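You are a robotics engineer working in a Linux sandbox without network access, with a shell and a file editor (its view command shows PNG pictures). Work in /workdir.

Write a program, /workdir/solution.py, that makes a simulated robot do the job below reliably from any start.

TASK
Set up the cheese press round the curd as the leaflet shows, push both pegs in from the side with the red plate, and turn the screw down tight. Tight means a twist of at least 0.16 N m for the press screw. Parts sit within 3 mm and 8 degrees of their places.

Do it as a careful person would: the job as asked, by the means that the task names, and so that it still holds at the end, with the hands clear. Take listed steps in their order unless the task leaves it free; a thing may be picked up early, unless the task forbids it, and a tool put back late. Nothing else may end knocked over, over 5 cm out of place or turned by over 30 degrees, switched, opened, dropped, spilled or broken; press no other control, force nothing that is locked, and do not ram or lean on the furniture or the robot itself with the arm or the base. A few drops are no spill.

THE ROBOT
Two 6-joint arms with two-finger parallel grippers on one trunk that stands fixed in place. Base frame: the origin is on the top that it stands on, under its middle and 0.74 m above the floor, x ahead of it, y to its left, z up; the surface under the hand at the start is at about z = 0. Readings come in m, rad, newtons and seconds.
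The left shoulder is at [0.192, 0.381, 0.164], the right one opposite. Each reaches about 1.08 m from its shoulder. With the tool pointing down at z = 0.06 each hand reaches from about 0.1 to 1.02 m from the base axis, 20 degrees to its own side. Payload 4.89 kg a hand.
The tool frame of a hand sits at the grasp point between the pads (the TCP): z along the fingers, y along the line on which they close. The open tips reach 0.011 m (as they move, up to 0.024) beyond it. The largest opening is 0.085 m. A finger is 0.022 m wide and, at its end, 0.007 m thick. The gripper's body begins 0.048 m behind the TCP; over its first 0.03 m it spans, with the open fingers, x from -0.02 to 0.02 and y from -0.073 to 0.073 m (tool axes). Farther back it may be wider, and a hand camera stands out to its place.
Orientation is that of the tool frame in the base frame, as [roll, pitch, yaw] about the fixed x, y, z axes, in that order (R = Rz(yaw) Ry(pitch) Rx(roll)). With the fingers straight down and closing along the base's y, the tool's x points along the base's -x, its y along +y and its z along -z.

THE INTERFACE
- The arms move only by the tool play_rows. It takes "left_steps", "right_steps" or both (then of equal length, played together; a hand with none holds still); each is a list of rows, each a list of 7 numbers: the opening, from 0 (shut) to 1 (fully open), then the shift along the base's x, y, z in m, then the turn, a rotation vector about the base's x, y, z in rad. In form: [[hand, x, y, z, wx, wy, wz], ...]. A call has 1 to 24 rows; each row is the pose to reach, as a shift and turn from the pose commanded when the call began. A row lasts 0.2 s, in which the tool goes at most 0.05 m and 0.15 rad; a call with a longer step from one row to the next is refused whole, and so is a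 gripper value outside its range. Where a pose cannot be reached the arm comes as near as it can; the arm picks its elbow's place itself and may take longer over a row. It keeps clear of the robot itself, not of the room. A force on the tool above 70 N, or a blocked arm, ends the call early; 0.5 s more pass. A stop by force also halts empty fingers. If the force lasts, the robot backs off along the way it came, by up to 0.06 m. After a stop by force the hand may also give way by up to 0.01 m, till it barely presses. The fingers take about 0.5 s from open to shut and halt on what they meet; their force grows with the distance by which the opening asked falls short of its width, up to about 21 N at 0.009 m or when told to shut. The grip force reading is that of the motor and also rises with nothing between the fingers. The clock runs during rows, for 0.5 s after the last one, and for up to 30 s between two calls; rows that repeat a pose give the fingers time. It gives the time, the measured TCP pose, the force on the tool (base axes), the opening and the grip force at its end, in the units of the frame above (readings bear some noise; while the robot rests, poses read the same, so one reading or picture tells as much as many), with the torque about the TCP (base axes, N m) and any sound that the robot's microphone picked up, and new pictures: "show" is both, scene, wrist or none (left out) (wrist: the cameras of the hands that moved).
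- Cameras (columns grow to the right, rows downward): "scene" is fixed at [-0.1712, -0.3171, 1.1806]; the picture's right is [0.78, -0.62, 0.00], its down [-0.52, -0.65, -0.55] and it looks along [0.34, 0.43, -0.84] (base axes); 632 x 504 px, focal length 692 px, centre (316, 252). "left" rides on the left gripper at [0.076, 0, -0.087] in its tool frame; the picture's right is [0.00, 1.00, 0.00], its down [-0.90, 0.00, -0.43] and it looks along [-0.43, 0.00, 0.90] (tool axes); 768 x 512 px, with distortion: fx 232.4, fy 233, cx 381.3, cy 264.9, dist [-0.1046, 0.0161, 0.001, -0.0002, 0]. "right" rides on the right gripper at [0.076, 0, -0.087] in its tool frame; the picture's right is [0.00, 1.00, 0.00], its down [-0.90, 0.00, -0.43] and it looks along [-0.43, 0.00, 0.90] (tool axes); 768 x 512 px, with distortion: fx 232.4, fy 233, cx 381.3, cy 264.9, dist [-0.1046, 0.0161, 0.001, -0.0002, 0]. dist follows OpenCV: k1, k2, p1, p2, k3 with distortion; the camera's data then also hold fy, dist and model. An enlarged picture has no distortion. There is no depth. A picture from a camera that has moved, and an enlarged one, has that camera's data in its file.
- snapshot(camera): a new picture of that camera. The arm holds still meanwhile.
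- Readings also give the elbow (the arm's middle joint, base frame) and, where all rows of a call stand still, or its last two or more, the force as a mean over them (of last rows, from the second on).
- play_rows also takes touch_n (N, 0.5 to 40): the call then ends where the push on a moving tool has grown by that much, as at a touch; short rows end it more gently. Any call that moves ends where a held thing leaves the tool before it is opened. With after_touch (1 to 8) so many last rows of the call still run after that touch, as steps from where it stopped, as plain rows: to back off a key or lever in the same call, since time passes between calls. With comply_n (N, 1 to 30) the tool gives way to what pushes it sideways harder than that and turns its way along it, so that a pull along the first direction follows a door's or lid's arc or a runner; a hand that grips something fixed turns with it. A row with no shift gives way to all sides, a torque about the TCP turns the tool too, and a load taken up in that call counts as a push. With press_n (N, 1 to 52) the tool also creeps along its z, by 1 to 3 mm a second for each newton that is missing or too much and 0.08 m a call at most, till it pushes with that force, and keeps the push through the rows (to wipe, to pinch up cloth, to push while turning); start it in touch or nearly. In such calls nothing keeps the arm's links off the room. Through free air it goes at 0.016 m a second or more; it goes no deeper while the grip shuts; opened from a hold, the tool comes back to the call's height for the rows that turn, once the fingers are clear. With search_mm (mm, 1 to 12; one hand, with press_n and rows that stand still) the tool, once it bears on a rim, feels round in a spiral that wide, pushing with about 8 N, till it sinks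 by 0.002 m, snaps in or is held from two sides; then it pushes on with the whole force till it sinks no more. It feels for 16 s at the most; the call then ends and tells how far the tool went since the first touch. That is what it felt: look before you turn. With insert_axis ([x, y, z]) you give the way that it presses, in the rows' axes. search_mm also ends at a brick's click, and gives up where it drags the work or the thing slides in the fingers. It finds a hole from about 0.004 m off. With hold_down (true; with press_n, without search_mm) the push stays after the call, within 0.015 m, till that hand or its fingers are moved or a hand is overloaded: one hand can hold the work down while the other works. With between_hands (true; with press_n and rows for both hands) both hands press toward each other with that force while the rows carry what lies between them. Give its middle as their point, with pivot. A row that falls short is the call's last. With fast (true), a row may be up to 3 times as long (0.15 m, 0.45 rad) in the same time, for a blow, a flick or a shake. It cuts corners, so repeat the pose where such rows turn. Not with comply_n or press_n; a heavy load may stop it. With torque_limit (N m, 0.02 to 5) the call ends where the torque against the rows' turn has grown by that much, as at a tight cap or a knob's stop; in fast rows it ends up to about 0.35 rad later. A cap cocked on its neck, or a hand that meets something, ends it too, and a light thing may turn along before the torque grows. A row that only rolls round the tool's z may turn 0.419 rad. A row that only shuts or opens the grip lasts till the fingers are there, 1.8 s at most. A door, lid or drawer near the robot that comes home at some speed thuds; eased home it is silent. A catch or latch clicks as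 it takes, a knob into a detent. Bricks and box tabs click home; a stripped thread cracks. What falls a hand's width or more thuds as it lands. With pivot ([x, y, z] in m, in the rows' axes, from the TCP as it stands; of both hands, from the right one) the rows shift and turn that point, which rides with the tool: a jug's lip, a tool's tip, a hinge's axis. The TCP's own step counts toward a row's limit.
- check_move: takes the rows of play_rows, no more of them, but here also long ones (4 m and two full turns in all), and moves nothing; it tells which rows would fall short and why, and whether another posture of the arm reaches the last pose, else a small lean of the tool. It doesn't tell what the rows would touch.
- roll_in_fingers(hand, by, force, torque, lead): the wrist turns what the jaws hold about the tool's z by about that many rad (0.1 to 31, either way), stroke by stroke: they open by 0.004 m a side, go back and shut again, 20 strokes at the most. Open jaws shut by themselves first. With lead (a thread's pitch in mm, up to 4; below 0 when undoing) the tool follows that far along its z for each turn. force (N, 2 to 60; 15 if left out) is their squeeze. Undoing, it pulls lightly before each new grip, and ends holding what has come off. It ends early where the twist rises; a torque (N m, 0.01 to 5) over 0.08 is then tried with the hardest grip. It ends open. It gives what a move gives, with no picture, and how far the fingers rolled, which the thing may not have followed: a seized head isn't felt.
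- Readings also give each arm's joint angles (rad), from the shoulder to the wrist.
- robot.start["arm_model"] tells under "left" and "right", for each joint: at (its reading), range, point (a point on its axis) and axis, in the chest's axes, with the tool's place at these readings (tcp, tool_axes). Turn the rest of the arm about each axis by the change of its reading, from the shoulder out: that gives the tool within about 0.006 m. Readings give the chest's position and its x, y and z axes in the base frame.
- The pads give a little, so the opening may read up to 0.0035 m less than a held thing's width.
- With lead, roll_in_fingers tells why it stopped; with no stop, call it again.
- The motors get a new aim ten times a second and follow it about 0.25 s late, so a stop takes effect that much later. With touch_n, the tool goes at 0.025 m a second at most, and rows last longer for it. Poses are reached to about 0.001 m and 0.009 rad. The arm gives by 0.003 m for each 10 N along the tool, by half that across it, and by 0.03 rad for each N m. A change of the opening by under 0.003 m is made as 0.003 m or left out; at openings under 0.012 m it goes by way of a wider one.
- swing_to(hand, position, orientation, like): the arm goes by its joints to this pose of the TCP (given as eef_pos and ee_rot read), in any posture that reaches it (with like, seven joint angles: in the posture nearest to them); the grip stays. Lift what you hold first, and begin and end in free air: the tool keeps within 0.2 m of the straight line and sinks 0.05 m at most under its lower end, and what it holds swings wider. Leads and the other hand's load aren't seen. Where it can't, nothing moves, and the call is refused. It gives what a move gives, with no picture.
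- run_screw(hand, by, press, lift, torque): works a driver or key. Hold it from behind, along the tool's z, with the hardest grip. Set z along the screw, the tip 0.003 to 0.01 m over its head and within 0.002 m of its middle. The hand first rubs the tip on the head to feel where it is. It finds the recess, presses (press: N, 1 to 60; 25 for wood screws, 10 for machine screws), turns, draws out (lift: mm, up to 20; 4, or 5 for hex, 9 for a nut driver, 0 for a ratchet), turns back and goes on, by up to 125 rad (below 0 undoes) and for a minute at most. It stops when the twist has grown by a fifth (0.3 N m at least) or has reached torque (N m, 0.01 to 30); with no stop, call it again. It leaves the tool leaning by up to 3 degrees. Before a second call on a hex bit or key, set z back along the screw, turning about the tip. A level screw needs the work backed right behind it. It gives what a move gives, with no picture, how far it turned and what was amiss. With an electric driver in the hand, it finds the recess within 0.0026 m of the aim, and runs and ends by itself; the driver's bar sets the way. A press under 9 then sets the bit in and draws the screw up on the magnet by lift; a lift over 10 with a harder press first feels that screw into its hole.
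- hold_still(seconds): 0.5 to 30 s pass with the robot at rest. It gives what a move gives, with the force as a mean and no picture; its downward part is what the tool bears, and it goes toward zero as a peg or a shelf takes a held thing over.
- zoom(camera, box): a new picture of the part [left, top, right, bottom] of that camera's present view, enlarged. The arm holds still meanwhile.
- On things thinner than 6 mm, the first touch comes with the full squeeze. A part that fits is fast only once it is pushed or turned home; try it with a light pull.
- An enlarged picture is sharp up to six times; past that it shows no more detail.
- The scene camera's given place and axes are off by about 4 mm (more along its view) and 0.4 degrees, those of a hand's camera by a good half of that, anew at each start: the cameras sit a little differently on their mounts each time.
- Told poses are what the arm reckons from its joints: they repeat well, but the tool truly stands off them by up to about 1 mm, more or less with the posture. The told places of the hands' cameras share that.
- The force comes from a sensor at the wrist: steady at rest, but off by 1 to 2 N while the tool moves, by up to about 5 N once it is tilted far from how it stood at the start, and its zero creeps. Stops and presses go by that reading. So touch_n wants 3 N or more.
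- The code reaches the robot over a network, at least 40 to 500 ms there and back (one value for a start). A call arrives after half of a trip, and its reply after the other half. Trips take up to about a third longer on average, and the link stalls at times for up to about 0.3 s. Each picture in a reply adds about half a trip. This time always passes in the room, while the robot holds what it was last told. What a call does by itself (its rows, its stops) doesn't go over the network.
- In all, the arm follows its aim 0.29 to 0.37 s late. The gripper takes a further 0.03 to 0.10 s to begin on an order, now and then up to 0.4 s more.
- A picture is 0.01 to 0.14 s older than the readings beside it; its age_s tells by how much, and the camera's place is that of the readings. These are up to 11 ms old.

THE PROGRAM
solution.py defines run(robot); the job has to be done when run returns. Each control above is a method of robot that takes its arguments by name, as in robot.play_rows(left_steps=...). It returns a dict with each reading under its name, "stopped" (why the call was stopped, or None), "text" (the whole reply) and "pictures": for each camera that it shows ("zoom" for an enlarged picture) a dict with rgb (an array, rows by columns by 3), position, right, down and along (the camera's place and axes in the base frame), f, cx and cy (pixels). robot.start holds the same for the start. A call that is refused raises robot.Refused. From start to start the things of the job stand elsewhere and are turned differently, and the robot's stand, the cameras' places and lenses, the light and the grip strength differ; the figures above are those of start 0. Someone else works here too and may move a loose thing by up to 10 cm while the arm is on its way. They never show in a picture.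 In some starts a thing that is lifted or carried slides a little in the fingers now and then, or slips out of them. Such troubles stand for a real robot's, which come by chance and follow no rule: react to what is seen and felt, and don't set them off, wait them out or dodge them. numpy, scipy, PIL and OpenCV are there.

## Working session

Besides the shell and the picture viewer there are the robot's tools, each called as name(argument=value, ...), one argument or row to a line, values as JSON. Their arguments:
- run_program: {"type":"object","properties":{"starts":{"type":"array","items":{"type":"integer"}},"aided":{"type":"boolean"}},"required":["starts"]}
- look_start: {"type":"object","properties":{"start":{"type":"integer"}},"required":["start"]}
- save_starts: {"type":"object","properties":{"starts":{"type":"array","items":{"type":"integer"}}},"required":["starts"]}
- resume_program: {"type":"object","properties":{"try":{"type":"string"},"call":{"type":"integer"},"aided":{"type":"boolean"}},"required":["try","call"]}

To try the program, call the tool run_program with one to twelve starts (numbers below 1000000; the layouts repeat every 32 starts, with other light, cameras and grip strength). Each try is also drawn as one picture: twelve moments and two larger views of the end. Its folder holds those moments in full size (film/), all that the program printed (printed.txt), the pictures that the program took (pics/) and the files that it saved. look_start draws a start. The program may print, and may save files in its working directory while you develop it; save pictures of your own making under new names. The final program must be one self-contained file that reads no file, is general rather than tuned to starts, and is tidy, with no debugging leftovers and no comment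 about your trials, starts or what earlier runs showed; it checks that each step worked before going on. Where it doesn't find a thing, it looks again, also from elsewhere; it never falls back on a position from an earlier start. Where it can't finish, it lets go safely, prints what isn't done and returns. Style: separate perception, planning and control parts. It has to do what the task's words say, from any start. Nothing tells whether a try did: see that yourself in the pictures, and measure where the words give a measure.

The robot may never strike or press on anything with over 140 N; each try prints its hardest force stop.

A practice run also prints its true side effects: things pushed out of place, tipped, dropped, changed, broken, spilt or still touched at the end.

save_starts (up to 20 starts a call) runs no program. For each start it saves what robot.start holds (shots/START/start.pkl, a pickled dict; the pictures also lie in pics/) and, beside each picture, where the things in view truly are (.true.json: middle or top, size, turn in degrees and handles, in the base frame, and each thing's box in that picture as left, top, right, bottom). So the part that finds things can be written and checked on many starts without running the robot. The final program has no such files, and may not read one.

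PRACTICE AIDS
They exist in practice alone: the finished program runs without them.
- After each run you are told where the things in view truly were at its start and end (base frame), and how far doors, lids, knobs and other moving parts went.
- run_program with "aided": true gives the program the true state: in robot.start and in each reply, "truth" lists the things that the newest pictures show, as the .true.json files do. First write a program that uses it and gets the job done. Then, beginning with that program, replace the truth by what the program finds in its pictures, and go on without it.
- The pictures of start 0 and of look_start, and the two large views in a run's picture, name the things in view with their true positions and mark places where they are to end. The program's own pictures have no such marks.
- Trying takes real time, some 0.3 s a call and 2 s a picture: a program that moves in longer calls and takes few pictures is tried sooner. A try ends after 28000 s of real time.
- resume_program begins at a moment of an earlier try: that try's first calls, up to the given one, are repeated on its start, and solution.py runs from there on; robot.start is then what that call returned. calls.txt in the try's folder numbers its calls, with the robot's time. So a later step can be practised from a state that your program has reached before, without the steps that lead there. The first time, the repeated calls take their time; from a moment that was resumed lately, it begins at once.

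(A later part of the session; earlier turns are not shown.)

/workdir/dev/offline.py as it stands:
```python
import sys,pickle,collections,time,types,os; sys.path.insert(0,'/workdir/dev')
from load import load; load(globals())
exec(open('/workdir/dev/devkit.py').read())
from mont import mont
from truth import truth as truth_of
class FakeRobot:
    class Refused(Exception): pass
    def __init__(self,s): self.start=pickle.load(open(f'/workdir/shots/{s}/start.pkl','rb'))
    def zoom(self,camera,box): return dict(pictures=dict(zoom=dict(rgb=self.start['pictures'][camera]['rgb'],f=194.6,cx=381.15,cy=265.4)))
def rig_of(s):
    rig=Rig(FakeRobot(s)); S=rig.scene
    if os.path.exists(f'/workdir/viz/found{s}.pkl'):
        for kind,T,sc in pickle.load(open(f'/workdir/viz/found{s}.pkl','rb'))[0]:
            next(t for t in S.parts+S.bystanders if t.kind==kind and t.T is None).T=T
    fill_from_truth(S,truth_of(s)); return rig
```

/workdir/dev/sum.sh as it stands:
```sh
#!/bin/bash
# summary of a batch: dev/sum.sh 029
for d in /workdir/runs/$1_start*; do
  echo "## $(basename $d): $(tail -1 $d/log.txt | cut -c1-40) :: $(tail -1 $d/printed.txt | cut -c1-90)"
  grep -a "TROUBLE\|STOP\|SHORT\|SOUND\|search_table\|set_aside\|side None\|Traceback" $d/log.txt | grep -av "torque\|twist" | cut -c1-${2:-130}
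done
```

```bash
cd /workdir; cat src/54_grasps.py src/55_places.py src/56_transfers.py
```

```text
# ======================================================================================
# Planning: grasps
# ======================================================================================

Grasp = namedtuple("Grasp", "T width gap cost")
Grasp.__doc__ = "The tool's pose in the part's frame, the width held, the gap on the way in, and a penalty."


def pinch(tip, approach, closing, width, cost):
    """Grasps with the finger tips at a point, with more or less play; lengths in millimetres."""
    T = frame(MM * np.asarray(tip, float) - finger_reach(width * MM) * approach, approach, np.cross(closing, approach))
    gaps = {min((width + 2 * play) * MM, FULL_GAP): extra for play, extra in ((2, 1.5), (3.5, 0.5), (9, 0.0))}
    return [Grasp(T, width * MM, gap, cost + extra) for gap, extra in gaps.items()]


def leaning(lowest, depth, width, tilts, closing=Y, up=Z, offset=0.0, cost=0.0):
    """Grasps across the line along `up`, leaning from it by the given degrees; the pads stay above `lowest`.

    A positive lean brings the camera's side of the hand down."""
    across, found = np.cross(closing, up), []
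    for tilt in np.radians(tilts):
        approach = np.sin(tilt) * across - np.cos(tilt) * up
        tip = (offset + depth * np.sin(tilt)) * across + (lowest + 11 * abs(np.sin(tilt))) * up
        found += pinch(tip, approach, closing, width, cost + abs(tilt))
    return found


def through(height, depth, width, tilts, cost):
    """Grasps across a round part, at any lean from its axis, whose pads are centred on the axis at a height."""
    approaches = [np.sin(tilt) * X - np.cos(tilt) * Z for tilt in np.radians(tilts)]
    return [grasp for approach in approaches for grasp in pinch(height * Z + depth * approach, approach, Y, width, cost)]


def both_ways(grasps):
    return grasps + [grasp._replace(T=grasp.T @ turn(Z, np.pi)) for grasp in grasps]


def grasp_catalogue(kind):
    slight, wide = (0, -20, 20), (0, -20, 20, -45, 45, -65, 65)
    if kind == "dish":
        wall = unit([0, 7.6, 22])
        return both_ways([grasp for t in np.radians([0, -15, 15, -30, 30]) for grasp in pinch(
            np.array([0, 52.4, 11.5]) + 11 * abs(np.sin(t)) * wall, np.sin(t) * X - np.cos(t) * wall, np.cross(wall, X), 4.7, abs(t))])
    if kind == "drainer":
        return leaning(10, 4, 75.5, (0,)) + leaning(8.5, 4, 75.5, (-7, 7), cost=0.2) + leaning(7, 5, 75.5, (-15, 15, -30, 30), cost=0.6)
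    if kind == "post":
        return [grasp for closing, tenon, shank in ((Y, 20, 30), (X, 18, 28)) for grasp in
                leaning(153, 18, tenon, slight + (-40, 40), closing)
                + leaning(104, 9, shank, (-45, 45, -60, 60, -80, 80), closing, cost=0.3)
                + leaning(76, 9, shank, (-60, 60, -80, 80), closing, cost=0.6)]
    if kind == "beam":
        return [grasp for lowest, offset in itertools.product((4, 13), (0, -35, 35)) for grasp in
                leaning(lowest, 8, 36, slight + (-40, 40), offset=offset, cost=abs(offset) / 70 + (lowest - 4) / 20)
                ] + leaning(24.3, 0, 28, (0,), cost=3.0) + both_ways(
                    [grasp for offset in (-40, 40) for grasp in pinch([offset, 1, 11.75], -Y, Z, 23.5, 3.0)])
    if kind == "peg":
        heads = [grasp for tilt, offset in ((0, 57), (-20, 55.5), (-40, 52), (20, 57), (40, 55)) for grasp in
                 leaning(-5, 5, 15.6, (tilt,), X, Y, offset)]
        heads += leaning(-2, 5, 15.6, (0, -20), X, Y, 54, cost=1.5)
        heads += [grasp for offset in (30, 19) for grasp in leaning(-2.5, 3, 7.6, (0, -25, 25, -45, 45), X, Y, offset, cost=2.0)]
        return [g._replace(T=g.T @ turn(Z, np.pi)) for g in heads] + [g._replace(cost=g.cost + 0.8) for g in heads]
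    if kind == "screw":
        knobs = [grasp for tilt, cost in ((0, 0), (45, 0), (30, 0.3), (60, 0.2), (75, 0.4), (-75, 0.8))
                 for grasp in through(80, 8, 51.8, (tilt,), cost)]
        return knobs + both_ways(through(46.5, 7, 11.8, (90,), 1.0) + through(33, 5, 11.8, (90,), 1.4)
                                 + through(43, 4, 11.8, (120, 135), 1.8) + pinch([-12, 0, 79.6], X, Z, 17, 2.0))
    if kind == "curd":
        return [grasp for tilt in (0, -6, 6, -12, 12, -30) for grasp in leaning(15.5, 4, 56, (tilt,), cost=abs(tilt) / 10)
                ] + through(19, 8, 56, (-45, 45), 3.0)
    if kind == "hoop":
        return leaning(24, 12, 66.8, wide)
    if kind == "follower":
        return leaning(13, 8, 22, wide) + both_ways(through(5, 9, 58.8, (85, 100, 160), 2.5))
    return leaning(5, 8, 39.6, wide) + through(11, 5, 39.6, (-135, 135), 2.0)


@lru_cache(None)
def grasps_for(kind):
    """The grasps in which nothing of the hand but its fingers touches the part, the plainest first."""
    def fits(grasp):
        spheres = hand_spheres(round(grasp.width / MM))
        spheres = spheres[spheres[:, 4] > 2 * MM]
        return (BODIES[kind].depth(apply(grasp.T, spheres[:, :3])) > spheres[:, 3] + 1.5 * MM).all()

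    return sorted(filter(fits, grasp_catalogue(kind)), key=lambda grasp: grasp.cost)
# ======================================================================================
# Planning: where the parts belong
# ======================================================================================

Place = namedtuple("Place", "T way entry side")
Place.__doc__ = "A part's goal pose, and the way it moves into it and from how far; `side` is None for a spot on the table."

Fit = namedtuple("Fit", "entry play slack pushes")
Fit.__doc__ = """How a part goes in: its travel (mm), the room for opening the fingers (mm), how far short of home it
may be let go (mm), and the pushes to try on it (N)."""

FITS = {"dish": Fit(10, 3.7, 2, (4,)), "drainer": Fit(10, 1.7, 2, (4, 7)), "curd": Fit(18, 4, 3, ()),
        "hoop": Fit(41, 4, 2, (4, 7)), "follower": Fit(21, 4, 2.5, (4,)), "block": Fit(17, 4, 2.5, (4, 7)),
        "post": Fit(29, 8, 2, (4, 9, 16)), "beam": Fit(53, 6, 2, (4, 8, 14)), "peg": Fit(42, 4, 22, (5,)),
        "screw": Fit(50, 4, 24, (4, 8))}

# For each part on the press's axis: the part that centres it, and its height over that part in millimetres.
STACK = {"dish": ("base", 36), "drainer": ("dish", 3.8), "curd": ("drainer", 5), "hoop": ("drainer", 5),
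         "follower": ("hoop", 36), "block": ("follower", 21.3), "screw": ("beam", -16.3)}


def supports_of(scene, kind, side):
    """The parts besides the base that settle where a part has to go."""
    if kind == "peg":
        return [scene.fitted("post", side), scene.fitted("beam")]
    return [] if kind in ("dish", "post", "beam") else [scene.fitted(STACK[kind][0])]


def place_of(scene, kind, side=0):
    """Where a part belongs in the press as it stands."""
    base, supports, way = scene.base.T, supports_of(scene, kind, side), -Z
    if kind == "post":
        T = base @ shift(side * POST_SPAN, 0, BASE_TOP - POST_FOOT)
    elif kind == "beam":
        T = base @ shift((BASE_TOP - POST_FOOT + POST_SHOULDER) * Z)
    elif kind == "peg":
        post, beam = supports
        hole, way = apply(post.T, POST_HOLE * Z), unit(beam.T[:3, 1] * [1, 1, 0])
        to_beam_side = (apply(beam.T, [side * POST_SPAN, -BEAM_SIDE, 0]) - hole) @ way
        T = frame(hole + (to_beam_side + PEG_SHAFT) * way, -way, base[:3, 0])
    else:
        T = frame(apply(supports[0].T if supports else base, STACK[kind][1] * MM * Z), Z, base[:3, 0])
    return Place(T, way, FITS[kind].entry * MM, side)


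def turned_like(place, kind, T):
    """A place in which the part is turned as much like the pose T as its symmetry allows."""
    P = max(place.T @ symmetries(kind), key=lambda P: np.sum(P[:3, :3] * T[:3, :3]))
    return place._replace(T=P if kind in FOLDS else frame(P[:3, 3], P[:3, 2], T[:3, 0]))


def open_places(scene, kind):
    return [place_of(scene, kind, side) for side in ((-1, 1) if KIT.count(kind) > 1 else (0,)) if not scene.fitted(kind, side)]


def next_kind(scene):
    """The kind of part that the leaflet calls for next, or None once all are in."""
    return next((kind for kind in KIT[1:] if not all(part.fitted for part in scene.of_kind(kind))), None)


def misfit(kind, T, place):
    """How a part at the pose T stands off a place: short of home along the way in, across that way, and in angle."""
    middle = BODIES[kind].middle
    offset = apply(place.T, middle) - apply(T, middle)
    short = offset @ place.way
    axes = (2, 0) if kind in FOLDS else (2,)
    angle = max(angle_between(T[:3, a] * (np.sign(T[:3, a] @ place.T[:3, a]) if a == 0 or kind in REVERSIBLE else 1),
                              place.T[:3, a]) for a in axes)
    return short, np.linalg.norm(offset - short * place.way), angle


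def seat(scene, part):
    """Books a part as fitted if it sits in one of its open places; tells whether it does."""
    kind = part.kind
    for place in open_places(scene, kind):
        short, across, angle = misfit(kind, part.T, place)
        if (-(0.014 if kind == "screw" else 6 * MM) < short < (FITS[kind].slack + 0.5) * MM
                and across < (1.6 * MM if kind in ("dish", "curd") else 2.5 * MM) and angle < np.radians(6)):
            if kind not in ("peg", "screw"):
                aside = (part.middle - apply(place.T, part.body.middle)) * [1, 1, 0]
                part.T = shift(aside * (kind in STACK)) @ place.T
            part.fitted, part.side = True, place.side
            return True
    return False


def table_poses(kind):
    """The poses in which a part may be let go on the table; from a tilted one, follower and beam sink upright."""
    rests = rests_of(kind)
    if kind in ("follower", "beam"):
        return [rests[0], set_down(kind, tipped(42)), rests[1]]
    return rests[1:2] if kind in ("peg", "screw") else rests


def table_places(scene, thing, near):
    """Places on the bare table where a thing could be set down, the roomiest and nearest first."""
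    spots = np.array(list(itertools.product(np.arange(0.1, 0.52, 0.02), np.arange(-0.5, scene.left_edge - 0.08, 0.02), [0.01])))
    room = np.min([scene.distance(spots, 0.25, [thing])] + [capsule.depth(spots) - 0.03 for capsule in scene.stand], 0)
    merit = np.minimum(room, thing.body.radius + 0.06) - 0.1 * np.linalg.norm(spots - near * [1, 1, 0], axis=1)
    merit -= np.maximum(0.29 - np.min([np.linalg.norm((spots - base)[:, :2], axis=1) for base in scene.bases], 0), 0)
    for _ in range(6):
        spot = spots[np.argmax(merit)]
        merit[np.linalg.norm(spots - spot, axis=1) < 0.09] = -1
        for rest in table_poses(thing.kind):
            for yaw in np.arange(1 if abs(rest[2, 2]) > 0.99 and thing.kind not in FOLDS else 8) * 3 * np.pi / 4:
                T = shift(*spot[:2], 0) @ turn(Z, yaw) @ rest
                if scene.distance(apply(T, skin_of(thing.kind)[0][::5]), 0.03, [thing]).min() > 0.015:
                    yield Place(T, -Z, 0.008, None)
# ======================================================================================
# Planning: which hand takes which part, and how
# ======================================================================================

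STANDOFF, LIFT, HOVER = 0.075, 0.06, 0.02
STROKE = 5 * np.pi / 3

# The cost put on going on from a state that is a step forward, though no single transfer leads from it into the press.
UNPLANNED = 15.0

Transfer = namedtuple("Transfer", "cost arm thing grasp tool place parking")


def slide(poses, directions, distances):
    """For each pose, the poses shifted along its direction by the distances."""
    moved = np.repeat(poses[:, None], len(distances), 1)
    moved[..., :3, 3] += np.asarray(distances)[:, None] * np.reshape(directions, (-1, 1, 3))
    return moved


def best_tool(arm, tools, checks, leeway=0.0):
    """The cost and index of the best of the tool poses; each check is a mover and the lines it must pass."""
    room = np.where(tools[:, 2, 2] < 0.1, 1.0, -1.0)
    for mover, lines, credit in checks:
        live = room >= 0
        if live.any():
            found = mover.room_on(lines[live], leeway)
            room[live] = np.minimum(room[live], np.where(found < 0, found, found + credit))
    q = arm.kinematics.solve(tools)
    strain = (0.03 * np.abs(q[:, 5]) + 2 * np.maximum(np.abs(q[:, 5]) - 2.6, 0) + np.maximum(0.7 - q[:, 2], 0)
              + 0.5 * np.minimum(np.abs(q[:, 5] - arm.joints[5]), 0.3))
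    crowding = 1.5 * (1 - np.clip(room / 0.012, 0, 1)) ** 2 + 1.5 * np.maximum(1 - room / SCANT, 0)
    strain += sum(2.5 * (np.linalg.norm((tools - missed) * [0.1, 0.1, 0.1, 1], axis=(1, 2)) < 0.015) for missed in arm.missed)
    cost = np.where(room < 0, np.inf, crowding + strain + 0.8 * (1 + tools[:, 2, 2]) + 0.5 * np.abs(tools[:, 2, 1]))
    return cost.min(), int(np.argmin(cost))


def grasp_frame(thing):
    """A thing's pose, less the roll of a round thing that lies on its side."""
    T = thing.T
    return frame(T[:3, 3], T[:3, 2], Z) if thing.kind not in FOLDS and abs(T[2, 2]) < 0.9 else T


def best_pick(arm, thing, grasp):
    """The cost of the best way for an arm to take a thing with a grasp, and the tool's pose for it."""
    tools = grasp_frame(thing) @ symmetries(thing.kind) @ grasp.T
    tools = tools[(tools[:, 2, 2] < -0.35) & (np.abs(tools[:, 2, 1]) < 0.4)]
    if not len(tools):
        return np.inf, None
    cost, best = best_tool(arm, tools, [
        (arm.mover(grasp.gap, None, [thing]), slide(tools, -tools[:, :3, 2], np.linspace(0, STANDOFF, 7)), 0),
        (arm.mover(grasp.width, None, [thing]), tools[:, None], 0),
        (arm.mover(grasp.width, Load(thing, inverse(grasp.T))), slide(tools, Z, np.linspace(LIFT, 0.025, 4)), 0.004)])
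    return cost, tools[best]


def released_gap(kind, width):
    return min(width + 2 * FITS[kind].play * MM, FULL_GAP)


def best_place(arm, load, width, place):
    """The cost of the best way to bring a load to its place, and the place with the part turned to suit.

    A load that is already in the hand never sits quite as planned, and so gets some leeway."""
    turns = symmetries(load.thing.kind)
    tools = place.T @ turns @ inverse(load.T)
    opened = arm.mover(released_gap(load.thing.kind, width), None, [load.thing])
    cost, best = best_tool(arm, tools, [
        (opened, slide(tools, -tools[:, :3, 2], np.linspace(0, STANDOFF, 6)), 0),
        (arm.mover(width, None, [load.thing]), slide(tools, -place.way, np.linspace(0, place.entry, 5)), 0),
        (arm.mover(width, load), slide(tools, -place.way, [place.entry + HOVER]), 0.004)], 2.5 * MM * (load is arm.load))
    return cost, place._replace(T=place.T @ turns[best])


def plan_transfer(arms, things, places, failed=()):
    """The best way of taking one of the things to one of the places, or None; `failed` ones cost more."""
    best = None
    for grasp in grasps_for(things[0].kind):
        if best and grasp.cost > best.cost - 0.6:
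            break
        for arm, thing in itertools.product(arms, things):
            cost, tool = best_pick(arm, thing, grasp)
            cost += grasp.cost + sum(0.4 + 0.8 * (t.grasp.T is grasp.T) + 0.8 * np.allclose(t.parking, arm.other.planned_parking)
                                     for t in failed if t.arm is arm and t.thing is thing)
            for place in places:
                if cost < (best.cost if best else np.inf):
                    far = distance(tool, place.T) + np.linalg.norm(place.T[:2, 3] - arm.kinematics.base[:2])
                    total = cost + 0.3 * far + best_place(arm, Load(thing, inverse(grasp.T)), grasp.width, place)[0]
                    if total < (best.cost if best else np.inf):
                        best = Transfer(total, arm, thing, grasp, tool, place, arm.other.planned_parking)
    return best


@contextmanager
def imagined(thing, T):
    """Within this, a thing is taken to be somewhere else, or nowhere."""
    true, thing.T = thing.T, T
    try:
        yield
    finally:
        thing.T = true


def uprightness(thing):
    return abs(thing.T[2, 2]) if thing.kind in REVERSIBLE else thing.T[2, 2]


def can_pick(arms, thing):
    return any(np.isfinite(best_pick(arm, thing, grasp)[0]) for grasp in grasps_for(thing.kind) for arm in arms)


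def plan_staging(arms, scene, thing, sequel, failed):
    """A transfer of a thing to a spot on the table, or None. Its cost includes `sequel()`, that of going on from there."""
    if can_pick(arms, thing):
        for spot in table_places(scene, thing, (thing.middle + scene.base.middle) / 2):
            transfer = plan_transfer(arms, [thing], [spot], failed)
            if transfer:
                with imagined(thing, spot.T):
                    cost = transfer.cost + sequel()
                if np.isfinite(cost):
                    return transfer._replace(cost=cost)
    return None


def plan_step(rig, kind, failed):
    """The next transfer towards fitting a part of this kind: into the press, to a handier spot, or of what is in its way."""
    scene, arms = rig.scene, rig.arms
    loose = scene.loose()
    things, places = [part for part in loose if part.kind == kind], open_places(scene, kind)

    def direct():
        return plan_transfer(arms, things, places, failed)

    def direct_cost():
        transfer = direct()
        return transfer.cost if transfer else np.inf

    def staged():
        def restaged(thing):
            righted = uprightness(thing) + 0.25
            return plan_staging(arms, scene, thing, lambda: min(direct_cost(), UNPLANNED if uprightness(thing) > righted else np.inf),
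                                failed)

        return next(filter(None, map(restaged, things)), None)

    def cleared():
        def outlook():
            return min(direct_cost(), UNPLANNED) if any(can_pick(arms, thing) for thing in things) else np.inf

        def gap_to(blocker):
            return min(np.linalg.norm(blocker.middle - thing.middle) for thing in things + [scene.base])

        as_it_is = outlook()
        for blocker in sorted((part for part in loose if part not in things), key=gap_to)[:5]:
            with imagined(blocker, None):
                blocks = outlook() < as_it_is - 2
            transfer = blocks and plan_staging(arms, scene, blocker, outlook, failed)
            if transfer:
                return transfer
        return None

    options = []
    for extra, least, plan in ((0.0, 1.0, direct), (1.5, 3.0, staged), (2.5, 5.0, cleared)):
        for further, pans in ((0.0, Arm.PARKING), (2.5, Arm.PARKING_FAR_OUT)):
            if things and all(cost > extra + further + least for cost, _ in options):
                with rig.arms_parked(pans):
                    transfer = plan()
                options += [(transfer.cost + extra + further, transfer)] if transfer else []
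    return min(options, key=lambda option: option[0])[1] if options else None


def best_hand(rig, plan):
    """The arm for which `plan(arm)`, a cost and a tool pose, comes out best, with that pose and the other arm's parking."""
    for pans in (Arm.PARKING, Arm.PARKING_FAR_OUT):
        with rig.arms_parked(pans):
            options = [(*plan(arm), arm, arm.other.planned_parking) for arm in rig.arms]
        cost, tool, arm, parking = min(options, key=lambda option: option[0] + 0.5 * distance(option[1], option[2].tool))
        if np.isfinite(cost):
            return arm, tool, parking
    return None


def best_push(arm, peg, way):
    """The cost of the best pose in which the shut finger tips meet the head of a peg that is home, and that pose."""
    head = apply(place_of(arm.rig.scene, "peg", peg.side).T, PEG_LENGTH * Z) - 2 * MM * Z
    tools = []
    for tilt, side in itertools.product(np.radians([15, 35, 0, 55]), (1, -1)):
        R = frame((0, 0, 0), np.sin(tilt) * way - np.cos(tilt) * Z, -side * way)
        tools.append(shift(head - apply(R, [-side * 0.011, 0, finger_reach(0)])) @ R)
    tools, mover = np.array(tools), arm.mover(0, None, [peg])
    behind = shift(-(FITS["peg"].slack + 6) * MM * way) @ tools
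    cost, best = best_tool(arm, tools, [(mover, slide(tools, -way, np.linspace(0, 0.03, 4)), 0),
                                                   (mover, slide(behind, -tools[:, :3, 2], np.linspace(0, STANDOFF, 5)), 0)])
    return cost, tools[best]


def knob_pose(screw, orientation):
    """The tool's pose, turned as given, in which the pads lie beside the screw's knob."""
    return pose(orientation[:3, :3], apply(screw.T, (SCREW_KNOB + 0.009) * Z))


def best_knob_grip(arm, screw, gap):
    """The cost of turning the screw's knob from above with this arm, and the tool's pose at the start of a stroke."""
    tools = knob_pose(screw, TOOL_DOWN) @ symmetries("screw")
    roll = np.nan_to_num(arm.kinematics.solve(tools)[:, 5] * arm.kinematics.mirror[1], nan=np.pi)
    room = arm.mover(gap, None, [screw]).room_on(slide(tools, Z, np.linspace(-0.01, STANDOFF, 6)))
    free = np.sum((room >= 0) & (np.abs(roll) < STROKE / 2 + 0.14)) > 20
    return 0.0 if free else np.inf, tools[np.argmin(np.abs(roll + STROKE / 2))]
```

```bash
cd /workdir; dev/sum.sh 035; cat dev/spy.py; cat dev/replay.py
```

```text
## 035_start10: [518 1309s c158] END :: the press is set up, pegged and tight
[315 749s c118] == peg peg right cost 3.04 g0.70 w16/34 tilt 46 side None at [ 0.202 -0.293  0.006] park -1.0
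## 035_start15: [535 1258s c179] END :: the press is set up, pegged and tight
[144 359s c94] TROUBLE the curd does not seem to sit right
[178 451s c117]   STOP play_rows stopped in row 6 (right hand): the held thing left the tool; the commanded pose is now the measur
[179 454s c117] TROUBLE the right hand's grip was unsteady
[406 896s c166]   SHORT [  9.4 -40.4  48.7] [1.09 0.33 1.54 0.37 2.68 1.47]
[407 898s c166] TROUBLE the right arm found no free route
## 035_start17: [570 1217s c180] END :: the press is set up, pegged and tight
[131 287s c77]   STOP play_rows stopped in row 5 (left hand): the held thing left the tool; the commanded pose is now the measured
[132 291s c77] TROUBLE the left hand's grip was unsteady
[148 321s c82] TROUBLE the curd does not seem to sit right
[172 391s c101]   STOP play_rows stopped in row 3 (right hand): the held thing left the tool; the commanded pose is now the measur
[393 744s c146] TROUBLE no way was found to take the screw
## 035_start18: [549 1409s c386] END :: not done: the peg is not fitted; the screw is not fitted; the screw is not tight
[359 700s c187]   SHORT [ 2.7  5.9 20.2] [1.23 0.6  1.56 2.39 1.39 1.31]
[360 702s c187] TROUBLE the left arm could not go all the way
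[368 731s c198]   SHORT [ 2.1  6.3 22.6] [ 1.23  0.6   1.56  2.38  1.39 -1.84]
[369 732s c198] TROUBLE the left arm could not go all the way
[370 735s c207] == peg peg left cost 10.86 g2.80 w8/26 tilt 6 side None at [ 0.151 -0.334  0.007] park -2.1
[380 758s c207]   STOP play_rows stopped in row 4 (left hand): the held thing left the tool; the commanded pose is now the measure
[381 761s c207] TROUBLE the peg slipped out of the left hand
[395 806s c216] TROUBLE no way was found to take the peg
[404 839s c224] TROUBLE no way was found to take the peg
[413 872s c234] TROUBLE no way was found to take the peg
[422 907s c244] TROUBLE no way was found to take the peg
[431 942s c255] TROUBLE no way was found to take the peg
[440 977s c265] TROUBLE no way was found to take the peg
[449 1012s c275] TROUBLE no way was found to take the peg
[458 1047s c285] TROUBLE no way was found to take the peg
[467 1082s c295] TROUBLE no way was found to take the peg
[476 1117s c306] TROUBLE no way was found to take the peg
[485 1153s c317] TROUBLE no way was found to take the peg
[494 1189s c327] TROUBLE no way was found to take the peg
[503 1224s c337] TROUBLE no way was found to take the peg
[512 1259s c347] TROUBLE no way was found to take the peg
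[521 1294s c357] TROUBLE no way was found to take the peg
[530 1328s c366] TROUBLE no way was found to take the peg
[539 1362s c376] TROUBLE no way was found to take the peg
[548 1396s c385] TROUBLE no way was found to take the peg
## 035_start2: [574 1176s c175] END :: the press is set up, pegged and tight
[310 556s c104]   STOP play_rows stopped in row 4 (right hand): the held thing left the tool; the commanded pose is now the measur
[311 558s c104] TROUBLE the peg slipped out of the right hand
## 035_start4: [529 1100s c174] END :: the press is set up, pegged and tight
## 035_start6: [753 1508s c368]     relocate_press True :: ValueError: need at least one array to concatenate
[57 186s c100] TROUBLE the right arm found no free route
[129 324s c132] TROUBLE the curd does not seem to sit right
[143 382s c154] TROUBLE the right arm found no free route
[144 414s c187] TROUBLE the right arm found no free route
[152 457s c215]   STOP play_rows stopped in row 3 (left hand): the held thing left the tool; the commanded pose is now the measure
[153 459s c215]   STOP play_rows stopped in row 3 (left hand): the held thing left the tool; the commanded pose is now the measure
[194 525s c226] TROUBLE the right arm found no free route
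[195 533s c232] TROUBLE the right arm found no free route
[224 602s c244] TROUBLE the right arm found no free route
[251 654s c249] TROUBLE the right arm found no free route
[252 658s c253] TROUBLE the right arm found no free route
[312 753s c257]   STOP play_rows stopped in row 5 (left hand): the held thing left the tool; the commanded pose is now the measure
[312 753s c257]   SOUND thud
[313 756s c257] TROUBLE the beam slipped out of the left hand
[393 883s c275] TROUBLE the beam would not go into its place
[449 952s c282] TROUBLE the beam would not go into its place
[449 952s c282] -- set_aside 
[459 972s c283]   STOP play_rows stopped in row 18 (left hand): the arm was blocked (upper arm on something outside); the commande
[460 979s c283] TROUBLE the left arm was stopped: stopped in row 18 (left hand): the arm was blocked (upper arm on something outsi
[538 1098s c294] TROUBLE the beam would not go into its place
[594 1164s c301] TROUBLE the beam would not go into its place
[594 1164s c301] -- set_aside 
[647 1281s c318]   STOP play_rows stopped in row 5 (right hand): the held thing left the tool; the commanded pose is now the measu
[648 1284s c318] TROUBLE the peg slipped out of the right hand
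[739 1471s c359] TROUBLE the base is not where it was seen
[739 1471s c359] -- set_aside 
## 035_start9: [547 1212s c174] END :: the press is set up, pegged and tight
# ---- development logging (never part of the final program)
import pickle, sys, time, traceback
exec(open('/workdir/dev/devkit.py').read())
SPY = dict(n=0, truth=[], rig=None, looks=[], quiet=0)
RESUME = globals().get('RESUME')
def log(*a, **k):
    rig = SPY['rig']
    with open('log.txt', 'a') as f: print(f"[{SPY['n']} {rig.state['clock'] if rig else 0:.0f}s c{time.process_time():.0f}]", *a, file=f, **k)
class Counted:
    def __init__(self, robot): self.__dict__.update(robot=robot, Refused=robot.Refused, start=robot.start)
    def __getattr__(self, name):
        f = getattr(self.robot, name)
        def g(**kw):
            SPY['n'] += 1; r = f(**kw)
            if r.get('truth'): SPY['truth'] = r['truth']
            if r.get('stopped') and 'as much as' not in r['stopped']: log('  STOP', name, r['stopped'][:150])
            if name == 'play_rows' and 'short' in r['text']: log('  TEXT', r['text'][max(r['text'].index('short') - 30, 0):][:130].replace('\n', ' '))
            for k in r:
                if 'sound' in k or 'heard' in k: log('  SOUND', r[k])
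            return r
        return g
def snap(rig):
    S = rig.scene; things = S.parts + S.bystanders
    return dict(state={k: v for k, v in rig.state.items() if k not in ('pictures', 'truth')}, edge=S.left_edge,
                things=[(t.T, t.held, t.fitted, t.side) for t in things],
                arms=[dict(corr=a.camera.correction, aim=a.aim, opening=a.opening, table=np.median(np.vstack(a.camera.samples), 0),
                           load=a.load and (things.index(a.load.thing), a.load.T)) for a in rig.arms])
def restore(rig, ck):
    S = rig.scene; things = S.parts + S.bystanders; S.left_edge = ck['edge']
    for t, v in zip(things, ck['things']): t.T, t.held, t.fitted, t.side = v
    for a, c in zip(rig.arms, ck['arms']):
        a.camera.correction = c['corr']; a.aim = c['aim']; a.opening = c['opening']; a.camera.samples = [np.tile(c['table'], (50000, 1))]
        a.load = c['load'] and Load(things[c['load'][0]], c['load'][1])
    if ck.get('heights') is not None: S.set_clutter(ck['heights'])
def err(kind, T):
    c = [np.array(t['centre']) - apply(T, BODIES[kind].middle) for t in SPY['truth'] if ALL.get(t['name']) == kind]
    return 'e' + str(np.round(-min(c, key=np.linalg.norm) * 1000, 1)) if c else ''
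def hook(owner, name, before=None, after=None):
    f = owner[name] if isinstance(owner, dict) else getattr(owner, name)
    def g(*a, **k):
        x = before(*a, **k) if before else None
        r = f(*a, **k)
        if after: after(r, x, *a, **k)
        return r
    owner.__setitem__(name, g) if isinstance(owner, dict) else setattr(owner, name, g)
G = globals(); mm = lambda v: np.round(np.asarray(v) * 1000, 1)
def _look(v, x, arm, *a, **k):
    if a and a[0] is not None and not SPY['quiet'] and v.shows(v.project(a[0])).mean() < 0.95: log(f'    look covers {v.shows(v.project(a[0])).mean():.2f} f{v.lens[0,0]:.0f}')
    SPY['looks'].append(dict(n=SPY['n'], arm=arm.name, lens=v.lens, truth=SPY['truth'], **snap(arm.rig)))
    with open('looks.pkl', 'ab') as f: pickle.dump(SPY['looks'][-1], f)
hook(Arm, 'look', after=_look)
def _refit(r, T0, S, t, views, *a, **k):
    if not SPY['quiet'] or r < 0.7: log(f'    refit {t.kind} {r:.2f} v{len(views)} d{mm(t.middle - apply(T0, t.body.middle))} r{mm(np.linalg.norm(rotvec_between(T0, t.T))):.0f}', err(t.kind, t.T))
hook(Scene, 'refit', lambda S, t, *a, **k: t.T, _refit)
def _held(r, x, kind, T, tool, *a):
    m = BODIES[kind].middle; log(f'    held {kind} {r.score:.2f} d{mm((apply(r.T, m) - apply(T, m)) @ tool[:3, :3])} r{np.round(rotvec_between(T, r.T) @ tool[:3, :3] * 1000)}', err(kind, r.T))
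hook(G, 'fit_held', after=_held)
def _found(r, x, *a, **k):
    if r or not SPY['quiet']: log('    found', *[f'{s.kind} {s.score:.2f} {np.round(apply(s.T, BODIES[s.kind].middle)[:2], 2)}' for s in r], sep=' | ')
hook(G, 'find_things', after=_found)
def quiet(d): SPY['quiet'] += d
for name in ('explore', 'look_again'): hook(G, name, lambda *a: quiet(1), lambda *a: quiet(-1))
for name in ('look_again', 'search_table', 'set_aside', 'push_home', 'tighten'):
    hook(G, name, lambda *a, name=name: log('--', name, np.round(a[1], 3) if name == 'look_again' else ''))
for name in ('relocate', 'relocate_press'): hook(Scene, name, after=lambda r, x, *a, name=name, **k: log('   ', name, r))
hook(Scene, 'calibrate', after=lambda r, x, S, cam, name, views: log('  calibrate', name, r, len(views), mm(cam.correction[:3, 3]), mm(rotvec_between(np.eye(4), cam.correction))))
hook(G, 'red_plate_seen', after=lambda r, x, *a: log(f'  red {r:.2f}'))
hook(G, 'plan_step', after=lambda P, x, rig, kind, failed: log('==', kind, P and f'{P.thing.kind} {P.arm.name} cost {P.cost:.2f} g{P.grasp.cost:.2f} w{P.grasp.width*1000:.0f}/{P.grasp.gap*1000:.0f} tilt {np.degrees(np.arccos(-P.tool[2,2].clip(-1,1))):.0f} side {P.place.side} at {np.round(P.thing.middle,3)} park {P.parking[0]:.1f}'))
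def _go(r, x, arm, T, *a, **k):
    if 'touch_n' in k and (r or k['touch_n'] < 10): log(f"    go touch {k['touch_n']} -> {r} off{mm(arm.tool[:3, 3] - T[:3, 3])} F{arm.reading('force')} gap {arm.gap*1000:.1f}")
hook(Arm, 'go', after=_go)
hook(Arm, 'grip', after=lambda r, x, arm, o: o in (0, CURD_GAP) and log(f"    grip gap {arm.gap*1000:.1f} f{arm.reading('grasp_force')}"))
hook(Arm, 'play', after=lambda r, x, arm, poses, **k: (r == 'fell short' and log('  SHORT', mm(arm.tool[:3, 3] - poses[-1][:3, 3]), np.round(arm.joints, 2)),
     SPY.get('wind') and (r or abs(arm.reading('moment')[2]) > 0.07) and log(f"    wind q{arm.joints[5]:.2f} m{arm.reading('moment')[2]:.2f} gap {arm.gap*1000:.1f}")))
hook(G, 'wind', lambda *a: SPY.update(wind=1), lambda *a: SPY.update(wind=0))
hook(G, 'push_in', after=lambda r, x, arm, place, *a: log('  pushed', arm.load.thing.kind, mm(misfit(arm.load.thing.kind, arm.tool @ arm.load.T, place))))
def _seat(S, part): return [mm(misfit(part.kind, part.T, p)) for p in open_places(S, part.kind)]
hook(G, 'seat', _seat, lambda r, x, S, part: min(abs(m[0]) + m[1] for m in x) < 30 and log('  seat', part.kind, r, min(x, key=lambda m: m[1])))
hook(G, 'check_peg', after=lambda r, x, arm, peg: log('  peg gap', mm(peg_gap(arm.rig.scene, peg))))
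hook(G, 'check_screw', after=lambda r, x, arm, s: log('  screw gap', mm(screw_gap(arm.rig.scene)), err('screw', s.T)))
hook(Job, 'note', lambda job, t: (SPY.update(quiet=0), log('TROUBLE', t)))
def _ck(job):
    if job.explored and not any(a.load for a in job.rig.arms):
        pickle.dump(dict(snap(job.rig), heights=job.scene.heights, doubtful=job.doubtful, tight=job.tight), open(f"ck{SPY['n']:04d}.pkl", 'wb'))
hook(Job, 'recover', _ck)
_run, _explore, _Job = run, explore, Job
def run(robot):
    r = Counted(robot)
    if RESUME:
        ck = pickle.load(open(f'/workdir/runs/{RESUME[0]}/ck{RESUME[1]:04d}.pkl', 'rb')); SPY['n'] = RESUME[1]
        r.start = {**ck['state'], **robot.start, 'pictures': pickle.load(open('/workdir/shots/0/start.pkl', 'rb'))['pictures']}
    def job_of(rig):
        SPY['rig'] = rig; job = _Job(rig)
        if RESUME: restore(rig, ck); job.doubtful, job.tight, job.explored = ck['doubtful'], ck['tight'], True
        return job
    G['Job'] = job_of
    _run(r); log('END')
# load a spied run: R=Run('024_start7'); R.at(n) -> (rig, view) for the look made at call n
exec(open('/workdir/dev/offline.py').read())
import glob, json
class Run:
    def __init__(self,name):
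        self.dir='/workdir/runs/'+name; self.looks=[]
        with open(self.dir+'/looks.pkl','rb') as f:
            while True:
                try: self.looks.append(pickle.load(f))
                except EOFError: break
        pics=sorted(glob.glob(self.dir+'/pics/*_zoom.png'),key=lambda p:int(os.path.basename(p).split('_')[0]))[2*(int(name[:3])<29):]
        for l,p in zip(self.looks,pics): l['pic']=p
        self.by={l['n']:l for l in self.looks}
        self.rig=Rig(FakeRobot(0)); self.cks=sorted(glob.glob(self.dir+'/ck*.pkl'))
    def restore(self,ck):
        rig=self.rig; S=rig.scene; things=S.parts+S.bystanders; S.left_edge=ck['edge']; rig.state.update(ck['state'])
        for t,v in zip(things,ck['things']): t.T,t.held,t.fitted,t.side=v
        for a,c in zip(rig.arms,ck['arms']):
            a.camera.correction=c['corr']; a.aim=c['aim']; a.opening=c['opening']; a.camera.samples=[np.tile(c['table'],(5,1))]
            a.load=c['load'] and Load(things[c['load'][0]],c['load'][1])
        if ck.get('heights') is not None: S.set_clutter(ck['heights'])
        return rig
    def ck(self,n): return self.restore(pickle.load(open(f'{self.dir}/ck{n:04d}.pkl','rb')))
    def view(self,n):
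        l=self.by[n]; self.restore(l); self.arm=arm=next(a for a in self.rig.arms if a.name==l['arm']); K=l['lens']
        self.truth=l['truth']
        v=arm.view(dict(rgb=cv2.imread(l['pic'])[...,::-1],f=K[0,0],cx=K[0,2]+0.5,cy=K[1,2]+0.5)); v.tints; return v
    def views(self,*ns): return [self.view(n) for n in ns]
    def between(self,a,b): return [n for n in self.by if a<=n<=b]
    def err(self,kind,T):
        c=[np.array(t['centre'])-apply(T,BODIES[kind].middle) for t in self.truth if ALL.get(t['name'])==kind]
        return np.round(-min(c,key=np.linalg.norm)*1000,1) if c else None
mm=lambda v: np.round(np.asarray(v)*1000,1)
```

```bash
cd /workdir; grep -av "refit\|held \|grip gap\|look covers" runs/035_start6/log.txt | cut -c1-170 | sed -n 1,150p
```

```text
[10 15s c7] |     found | post 0.75 [ 0.3  -0.17] | post 0.56 [ 0.14 -0.  ]
[41 76s c17] |     found | hoop 0.94 [0.39 0.23] | dish 0.85 [0.15 0.22] | drainer 0.81 [0.25 0.36] | saucer 0.80 [0.42 0.34] | holder 0.77 [ 0.45 -0.24] | base 0.77 [0.3
[41 76s c26] |     found | beam 0.88 [0.15 0.01] | leaflet 0.83 [0.63 0.05]
[41 76s c42] |     found | peg 0.95 [ 0.35 -0.38] | peg 0.95 [ 0.35 -0.21] | curd 0.92 [0.39 0.43] | follower 0.90 [ 0.18 -0.35] | screw 0.85 [0.47 0.09] | block 0.83 [ 0
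[41 76s c45]   red 1.83
[41 76s c45]   red 0.00
[54 136s c46]   calibrate left True 5 [-0.4 -1.5  2.3] [7.3 2.1 1.9]
[56 142s c84]   red 0.99
[56 142s c84]   red 0.00
[56 142s c96] == dish dish right cost 1.37 g0.00 w5/23 tilt 19 side 0 at [0.146 0.224 0.011] park -1.0
[57 186s c100] TROUBLE the right arm found no free route
[57 186s c105] == dish dish left cost 1.44 g0.00 w5/23 tilt 19 side 0 at [0.146 0.224 0.011] park -1.0
[64 209s c106]     go touch 5 -> False off[-0.2 -0.2 -0.2] F[-0.9  0.6  1.2] gap 22.3
[72 218s c112]     relocate_press True
[76 226s c116]     relocate_press True
[78 234s c116]     go touch 4 -> True off[-0.6 -0.1  7.3] F[-1.5  0.3  1.2] gap 3.1
[78 234s c116]   pushed dish [0.5 0.5 3.3]
[82 240s c116]   seat dish True [0.4 1.  4. ]
[82 240s c122] == drainer drainer left cost 4.14 g0.86 w76/85 tilt 15 side 0 at [0.25  0.362 0.009] park -1.0
[89 257s c122]     go touch 5 -> False off[ 0.5 -0.1 -0.4] F[ 0.5 -0.8 -0.5] gap 85.2
[101 275s c124]     go touch 4 -> True off[-0.   0.3  7.1] F[-0.1  0.   0.9] gap 74.9
[101 275s c124]   pushed drainer [0.1 0.2 3.8]
[105 280s c124]   seat drainer True [-0.1  0.3  1.4]
[105 280s c128] == curd curd left cost 2.28 g0.00 w56/74 tilt 0 side 0 at [0.386 0.435 0.018] park -1.0
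[112 296s c128]     go touch 5 -> False off[ 0.3 -0.5 -0. ] F[ 0.5 -0.2 -0.2] gap 73.7
[125 319s c132]   pushed curd [1.2 0.6 4.9]
[129 324s c132]   seat curd False [0.6 1.9 1.4]
[129 324s c132] TROUBLE the curd does not seem to sit right
[129 324s c132] -- look_again [0.339 0.013 0.063]
[141 358s c136]   seat curd False [0.1 2.1 1.6]
[141 358s c151] == curd curd right cost 4.11 g0.00 w56/74 tilt 0 side 0 at [0.339 0.013 0.063] park -1.0
[143 382s c154] TROUBLE the right arm found no free route
[143 382s c154]   seat curd False [0.1 2.1 1.6]
[143 382s c184] == curd curd right cost 5.89 g0.70 w56/74 tilt 6 side 0 at [0.339 0.013 0.063] park -1.0
[144 414s c187] TROUBLE the right arm found no free route
[144 414s c187]   seat curd False [0.1 2.1 1.6]
[144 414s c214] == curd curd left cost 5.94 g0.70 w56/74 tilt 6 side 0 at [0.339 0.013 0.063] park -1.0
[151 457s c215]     go touch 5 -> False off[ 0.7 -0.5  0.1] F[ 0.6 -0.2  0.4] gap 73.9
[165 475s c217]   pushed curd [0.9 0.5 3.7]
[169 481s c217]   seat curd True [0.  1.  0.3]
[169 481s c218] == hoop hoop left cost 0.88 g0.00 w67/85 tilt 0 side 0 at [0.381 0.228 0.026] park -1.0
[176 492s c218]     go touch 5 -> False off[ 0.3 -0.6  0.4] F[ 0.4 -0.3  0.4] gap 84.5
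[188 511s c221]     go touch 4 -> True off[0.  0.1 8.3] F[ 0.5 -0.4  0.7] gap 66.0
[188 511s c221]   pushed hoop [1.3 0.1 4.3]
[192 517s c221]   seat hoop True [1.7 0.4 6.2]
[192 517s c222] == follower follower right cost 2.17 g0.79 w22/40 tilt 45 side 0 at [ 0.175 -0.354  0.016] park -1.0
[194 525s c226] TROUBLE the right arm found no free route
[194 525s c229] == follower follower right cost 4.15 g0.79 w22/40 tilt 45 side 0 at [ 0.175 -0.354  0.016] park -1.0
[195 533s c232] TROUBLE the right arm found no free route
[195 533s c237] == follower follower left cost 2.56 g0.79 w22/40 tilt 45 side 0 at [ 0.175 -0.354  0.016] park -2.1
[204 564s c237]     go touch 5 -> False off[-0.3  0.1 -0.3] F[ 1.4 -1.6 -2. ] gap 40.1
[217 587s c239]     go touch 4 -> True off[-0.  -0.2  5.8] F[ 2.  -1.8 -2.9] gap 22.1
[217 587s c239]   pushed follower [-1.2  0.2  3.9]
[221 592s c239]   seat follower True [-1.3  0.4  0.3]
[221 592s c240] == block block right cost 0.59 g0.00 w40/58 tilt 0 side 0 at [ 0.456 -0.109  0.013] park -1.0
[224 602s c244] TROUBLE the right arm found no free route
[224 602s c244] == block block left cost 0.59 g0.00 w40/58 tilt 0 side 0 at [ 0.456 -0.109  0.013] park -1.0
[233 626s c245]     go touch 5 -> False off[ 0.4 -0.2  0.6] F[0.5 0.1 0.5] gap 57.1
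[245 641s c246]     go touch 4 -> True off[-0.1 -0.1  4.9] F[ 0.6 -0.1  1.2] gap 40.1
[245 641s c246]   pushed block [-2.1  0.2  2.2]
[249 646s c246]   seat block True [-0.8  0.2  0.7]
[249 646s c246] == post post right cost 0.54 g0.00 w20/38 tilt 0 side 1 at [ 0.297 -0.171  0.096] park -1.0
[251 654s c249] TROUBLE the right arm found no free route
[251 654s c249] == post post right cost 0.58 g0.00 w20/38 tilt 0 side 1 at [ 0.141 -0.202  0.094] park -1.0
[252 658s c253] TROUBLE the right arm found no free route
[252 658s c253] == post post left cost 0.58 g0.00 w20/38 tilt 0 side 1 at [ 0.297 -0.171  0.096] park -1.0
[260 676s c253]     go touch 5 -> False off[ 0.3  0.2 -0.1] F[ 0.6 -0.1  0.1] gap 38.4
[272 694s c254]     go touch 4 -> True off[-0.1  0.1  5. ] F[0.4 0.5 0.6] gap 19.9
[272 694s c254]   pushed post [-2.   0.1  4.8]
[276 699s c254]   seat post True [-1.6  0.5  9.7]
[276 699s c254] == post post left cost 0.95 g0.35 w18/36 tilt 20 side -1 at [ 0.141 -0.202  0.094] park -1.0
[283 710s c255]     go touch 5 -> False off[ 0.3 -0.5  0.1] F[ 1.4 -0.1 -1.1] gap 36.5
[296 731s c256]     go touch 4 -> True off[ 0.2 -0.3  5.8] F[-0.1  1.2  1. ] gap 18.0
[296 731s c256]   pushed post [-1.2  0.4  5.2]
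[300 736s c256]   seat post True [-1.4  0.3  9.7]
[300 736s c256] == beam beam left cost 0.55 g0.00 w36/54 tilt 0 side 0 at [0.143 0.009 0.015] park -1.0
[307 748s c256]     go touch 5 -> False off[0.1 0.2 0.3] F[ 0.5  0.3 -0.1] gap 54.5
[312 753s c257]   SOUND thud
[313 756s c257] TROUBLE the beam slipped out of the left hand
[313 756s c257] -- look_again [0.143 0.009 0.154]
[323 776s c265]     relocate_press True
[323 776s c267] |     found | beam 0.81 [0.14 0.  ]
[323 776s c268] == beam beam left cost 0.44 g0.00 w36/54 tilt 0 side 0 at [0.138 0.001 0.018] park -1.0
[334 809s c268]     go touch 5 -> False off[ 0.1 -0.4 -0.1] F[ 0.8  0.3 -0.1] gap 54.5
[346 824s c269]     go touch 4 -> True off[ 0.1 -0.  53.8] F[1.1 0.2 0.3] gap 36.0
[347 826s c269]     go touch 8 -> True off[ 0.1 -0.  53.8] F[1.  0.3 0.7] gap 36.0
[348 827s c269]     go touch 14 -> True off[ 0.3 -0.2 53.8] F[1.1 0.1 0.9] gap 36.0
[348 827s c269]   pushed beam [46.8  0.5  4.9]
[357 837s c270]     go touch 4 -> True off[ 0.5 -0.5 53.8] F[0.3 0.6 1.2] gap 36.0
[358 839s c270]     go touch 8 -> True off[ 0.5 -0.4 53.8] F[ 0.8 -0.1  0.3] gap 36.0
[359 841s c271]     go touch 14 -> True off[ 0.7 -0.3 53.8] F[0.6 0.  0.7] gap 36.0
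[359 841s c271]   pushed beam [46.8  0.8  4.9]
[368 851s c272]     go touch 4 -> True off[-0.2 -0.4 53.7] F[ 0.5  0.6 -0.1] gap 36.0
[369 852s c272]     go touch 8 -> True off[-0.3 -0.3 53.7] F[0.7 0.2 0.6] gap 36.0
[370 854s c272]     go touch 14 -> True off[-0.3 -0.7 53.7] F[0.4 0.6 0.8] gap 36.0
[370 854s c272]   pushed beam [46.7  1.1  0.5]
[379 864s c273]     go touch 4 -> True off[ 0.2 -0.4 53.6] F[0.5 0.4 0.5] gap 36.0
[380 866s c273]     go touch 8 -> True off[ 0.2 -0.4 53.6] F[0.4 0.3 0.8] gap 36.0
[381 867s c273]     go touch 14 -> True off[ 0.5 -1.2 53.6] F[ 0.8  0.3 -0.1] gap 36.0
[381 867s c273]   pushed beam [46.6  0.8  3.3]
[390 878s c275]     go touch 4 -> True off[ 0.9 -0.4 53.7] F[0.4 0.3 0.2] gap 36.0
[391 879s c275]     go touch 8 -> True off[ 0.7 -0.5 53.7] F[0.6 0.6 0.3] gap 36.0
[392 881s c275]     go touch 14 -> True off[ 0.7 -0.4 53.7] F[ 0.3 -0.2  0.4] gap 36.0
[392 881s c275]   pushed beam [46.7  0.8  3.1]
[393 883s c275] TROUBLE the beam would not go into its place
[402 892s c276]     go touch 4 -> True off[-0.1  0.2 53.7] F[0.2 0.2 0.1] gap 36.0
[403 893s c276]     go touch 8 -> True off[-0.1  0.2 53.7] F[0.5 0.2 0.4] gap 36.0
[404 895s c276]     go touch 14 -> True off[ 0.4 -0.4 53.9] F[ 0.3  0.1 -0.5] gap 36.0
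[404 895s c276]   pushed beam [46.9  0.7  7.4]
[413 905s c278]     go touch 4 -> True off[ 0.4 -0.2 54.1] F[-0.1  0.2  0.1] gap 36.0
[414 906s c278]     go touch 8 -> True off[ 0.3 -0.  54.1] F[ 0.  -0.1  0.6] gap 36.0
[415 908s c278]     go touch 14 -> True off[ 0.6 -0.1 54.1] F[0.  0.4 1. ] gap 36.0
[415 908s c278]   pushed beam [47.1  0.6  5.2]
[424 918s c279]     go touch 4 -> True off[ 0.5 -0.1 53.5] F[ 0.3 -0.3  0.1] gap 36.0
[425 920s c279]     go touch 8 -> True off[ 0.3 -0.  53.5] F[0.5 0.  0.2] gap 36.0
[426 922s c279]     go touch 14 -> True off[ 0.3 -0.2 53.5] F[0.2 0.7 0.4] gap 36.0
[426 922s c279]   pushed beam [46.5  1.1  5.6]
[435 932s c281]     go touch 4 -> True off[ 0.8  0.1 54. ] F[0.1 0.6 0.3] gap 36.0
[436 934s c281]     go touch 8 -> True off[ 1.1 -0.1 53.9] F[0.  0.7 0.3] gap 36.0
[437 936s c281]     go touch 14 -> True off[ 0.8 -0.4 53.9] F[ 0.2  0.5 -0.4] gap 36.0
[437 936s c281]   pushed beam [46.9  0.9  4.9]
[446 946s c282]     go touch 4 -> True off[ 0.5  0.1 53.8] F[0.2 0.4 0.4] gap 36.0
[447 947s c282]     go touch 8 -> True off[ 0.6  0.1 53.8] F[0.4 0.3 0.4] gap 36.0
[448 949s c282]     go touch 14 -> True off[ 0.3 -0.8 53.5] F[ 0.2  1.  -0.5] gap 36.0
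[448 949s c282]   pushed beam [46.5  1.2  3.1]
[449 952s c282] TROUBLE the beam would not go into its place
[449 952s c282] -- set_aside 
[451 960s c283]     go touch 4 -> True off[ 0.3 -0.1 20.2] F[0.6 0.6 0.9] gap 36.0
[454 965s c283] -- look_again [0.14  0.14  0.015]
[459 972s c283]   STOP play_rows stopped in row 18 (left hand): the arm was blocked (upper arm on something outside); the commanded pose is now the measured one
[460 979s c283] TROUBLE the left arm was stopped: stopped in row 18 (left hand): the arm was blocked (upper arm on something outside); the commanded pose is now the measu
[461 982s c283] -- look_again [0.025 0.128 0.362]
[472 1009s c287] == beam beam right cost 0.60 g0.00 w36/54 tilt 0 side 0 at [0.14  0.137 0.017] park -1.0
[479 1023s c288]     go touch 5 -> False off[-0.1  0.3 -0. ] F[0.9 0.3 0.3] gap 54.0
[491 1040s c289]     go touch 4 -> True off[ 0.2  0.6 53.8] F[ 0.6  0.2 -0.2] gap 36.0
[492 1041s c289]     go touch 8 -> True off[ 0.2  0.7 53.8] F[ 0.6 -0.6  1.1] gap 36.0
[493 1043s c289]     go touch 14 -> True off[ 0.1  0.5 53.7] F[1.1 0.2 1.1] gap 36.0
[493 1043s c289]   pushed beam [46.7  0.5  4.4]
[502 1053s c290]     go touch 4 -> True off[ 0.7  0.2 53.6] F[1.3 0.1 0.6] gap 36.0
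[503 1054s c290]     go touch 8 -> True off[ 0.4  0.1 53.6] F[1.4 0.4 1.2] gap 36.0
[504 1056s c290]     go touch 14 -> True off[ 0.6  0.5 53.6] F[1.5 0.5 1.2] gap 36.0
[504 1056s c290]   pushed beam [46.6  0.7  3.7]
[513 1066s c292]     go touch 4 -> True off[ 0.   0.3 53.8] F[1.1 0.5 1. ] gap 36.0
[514 1068s c292]     go touch 8 -> True off[-0.1  0.3 53.7] F[1.  0.  1.1] gap 36.0
[515 1069s c292]     go touch 14 -> True off[ 0.   0.7 53.7] F[ 0.7 -0.2  1.6] gap 36.0
[515 1069s c292]   pushed beam [46.7  1.2  1.4]
[524 1079s c293]     go touch 4 -> True off[ 0.5  0.1 54.1] F[ 0.3 -1.1 -0.2] gap 36.0
[525 1081s c293]     go touch 8 -> True off[ 0.7  0.3 53.6] F[ 0.3 -0.1  3.2] gap 36.0
[526 1083s c293]     go touch 14 -> True off[ 0.6  0.3 53.6] F[0.7 0.3 1.2] gap 36.0
[526 1083s c293]   pushed beam [46.6  0.8  2.8]
```

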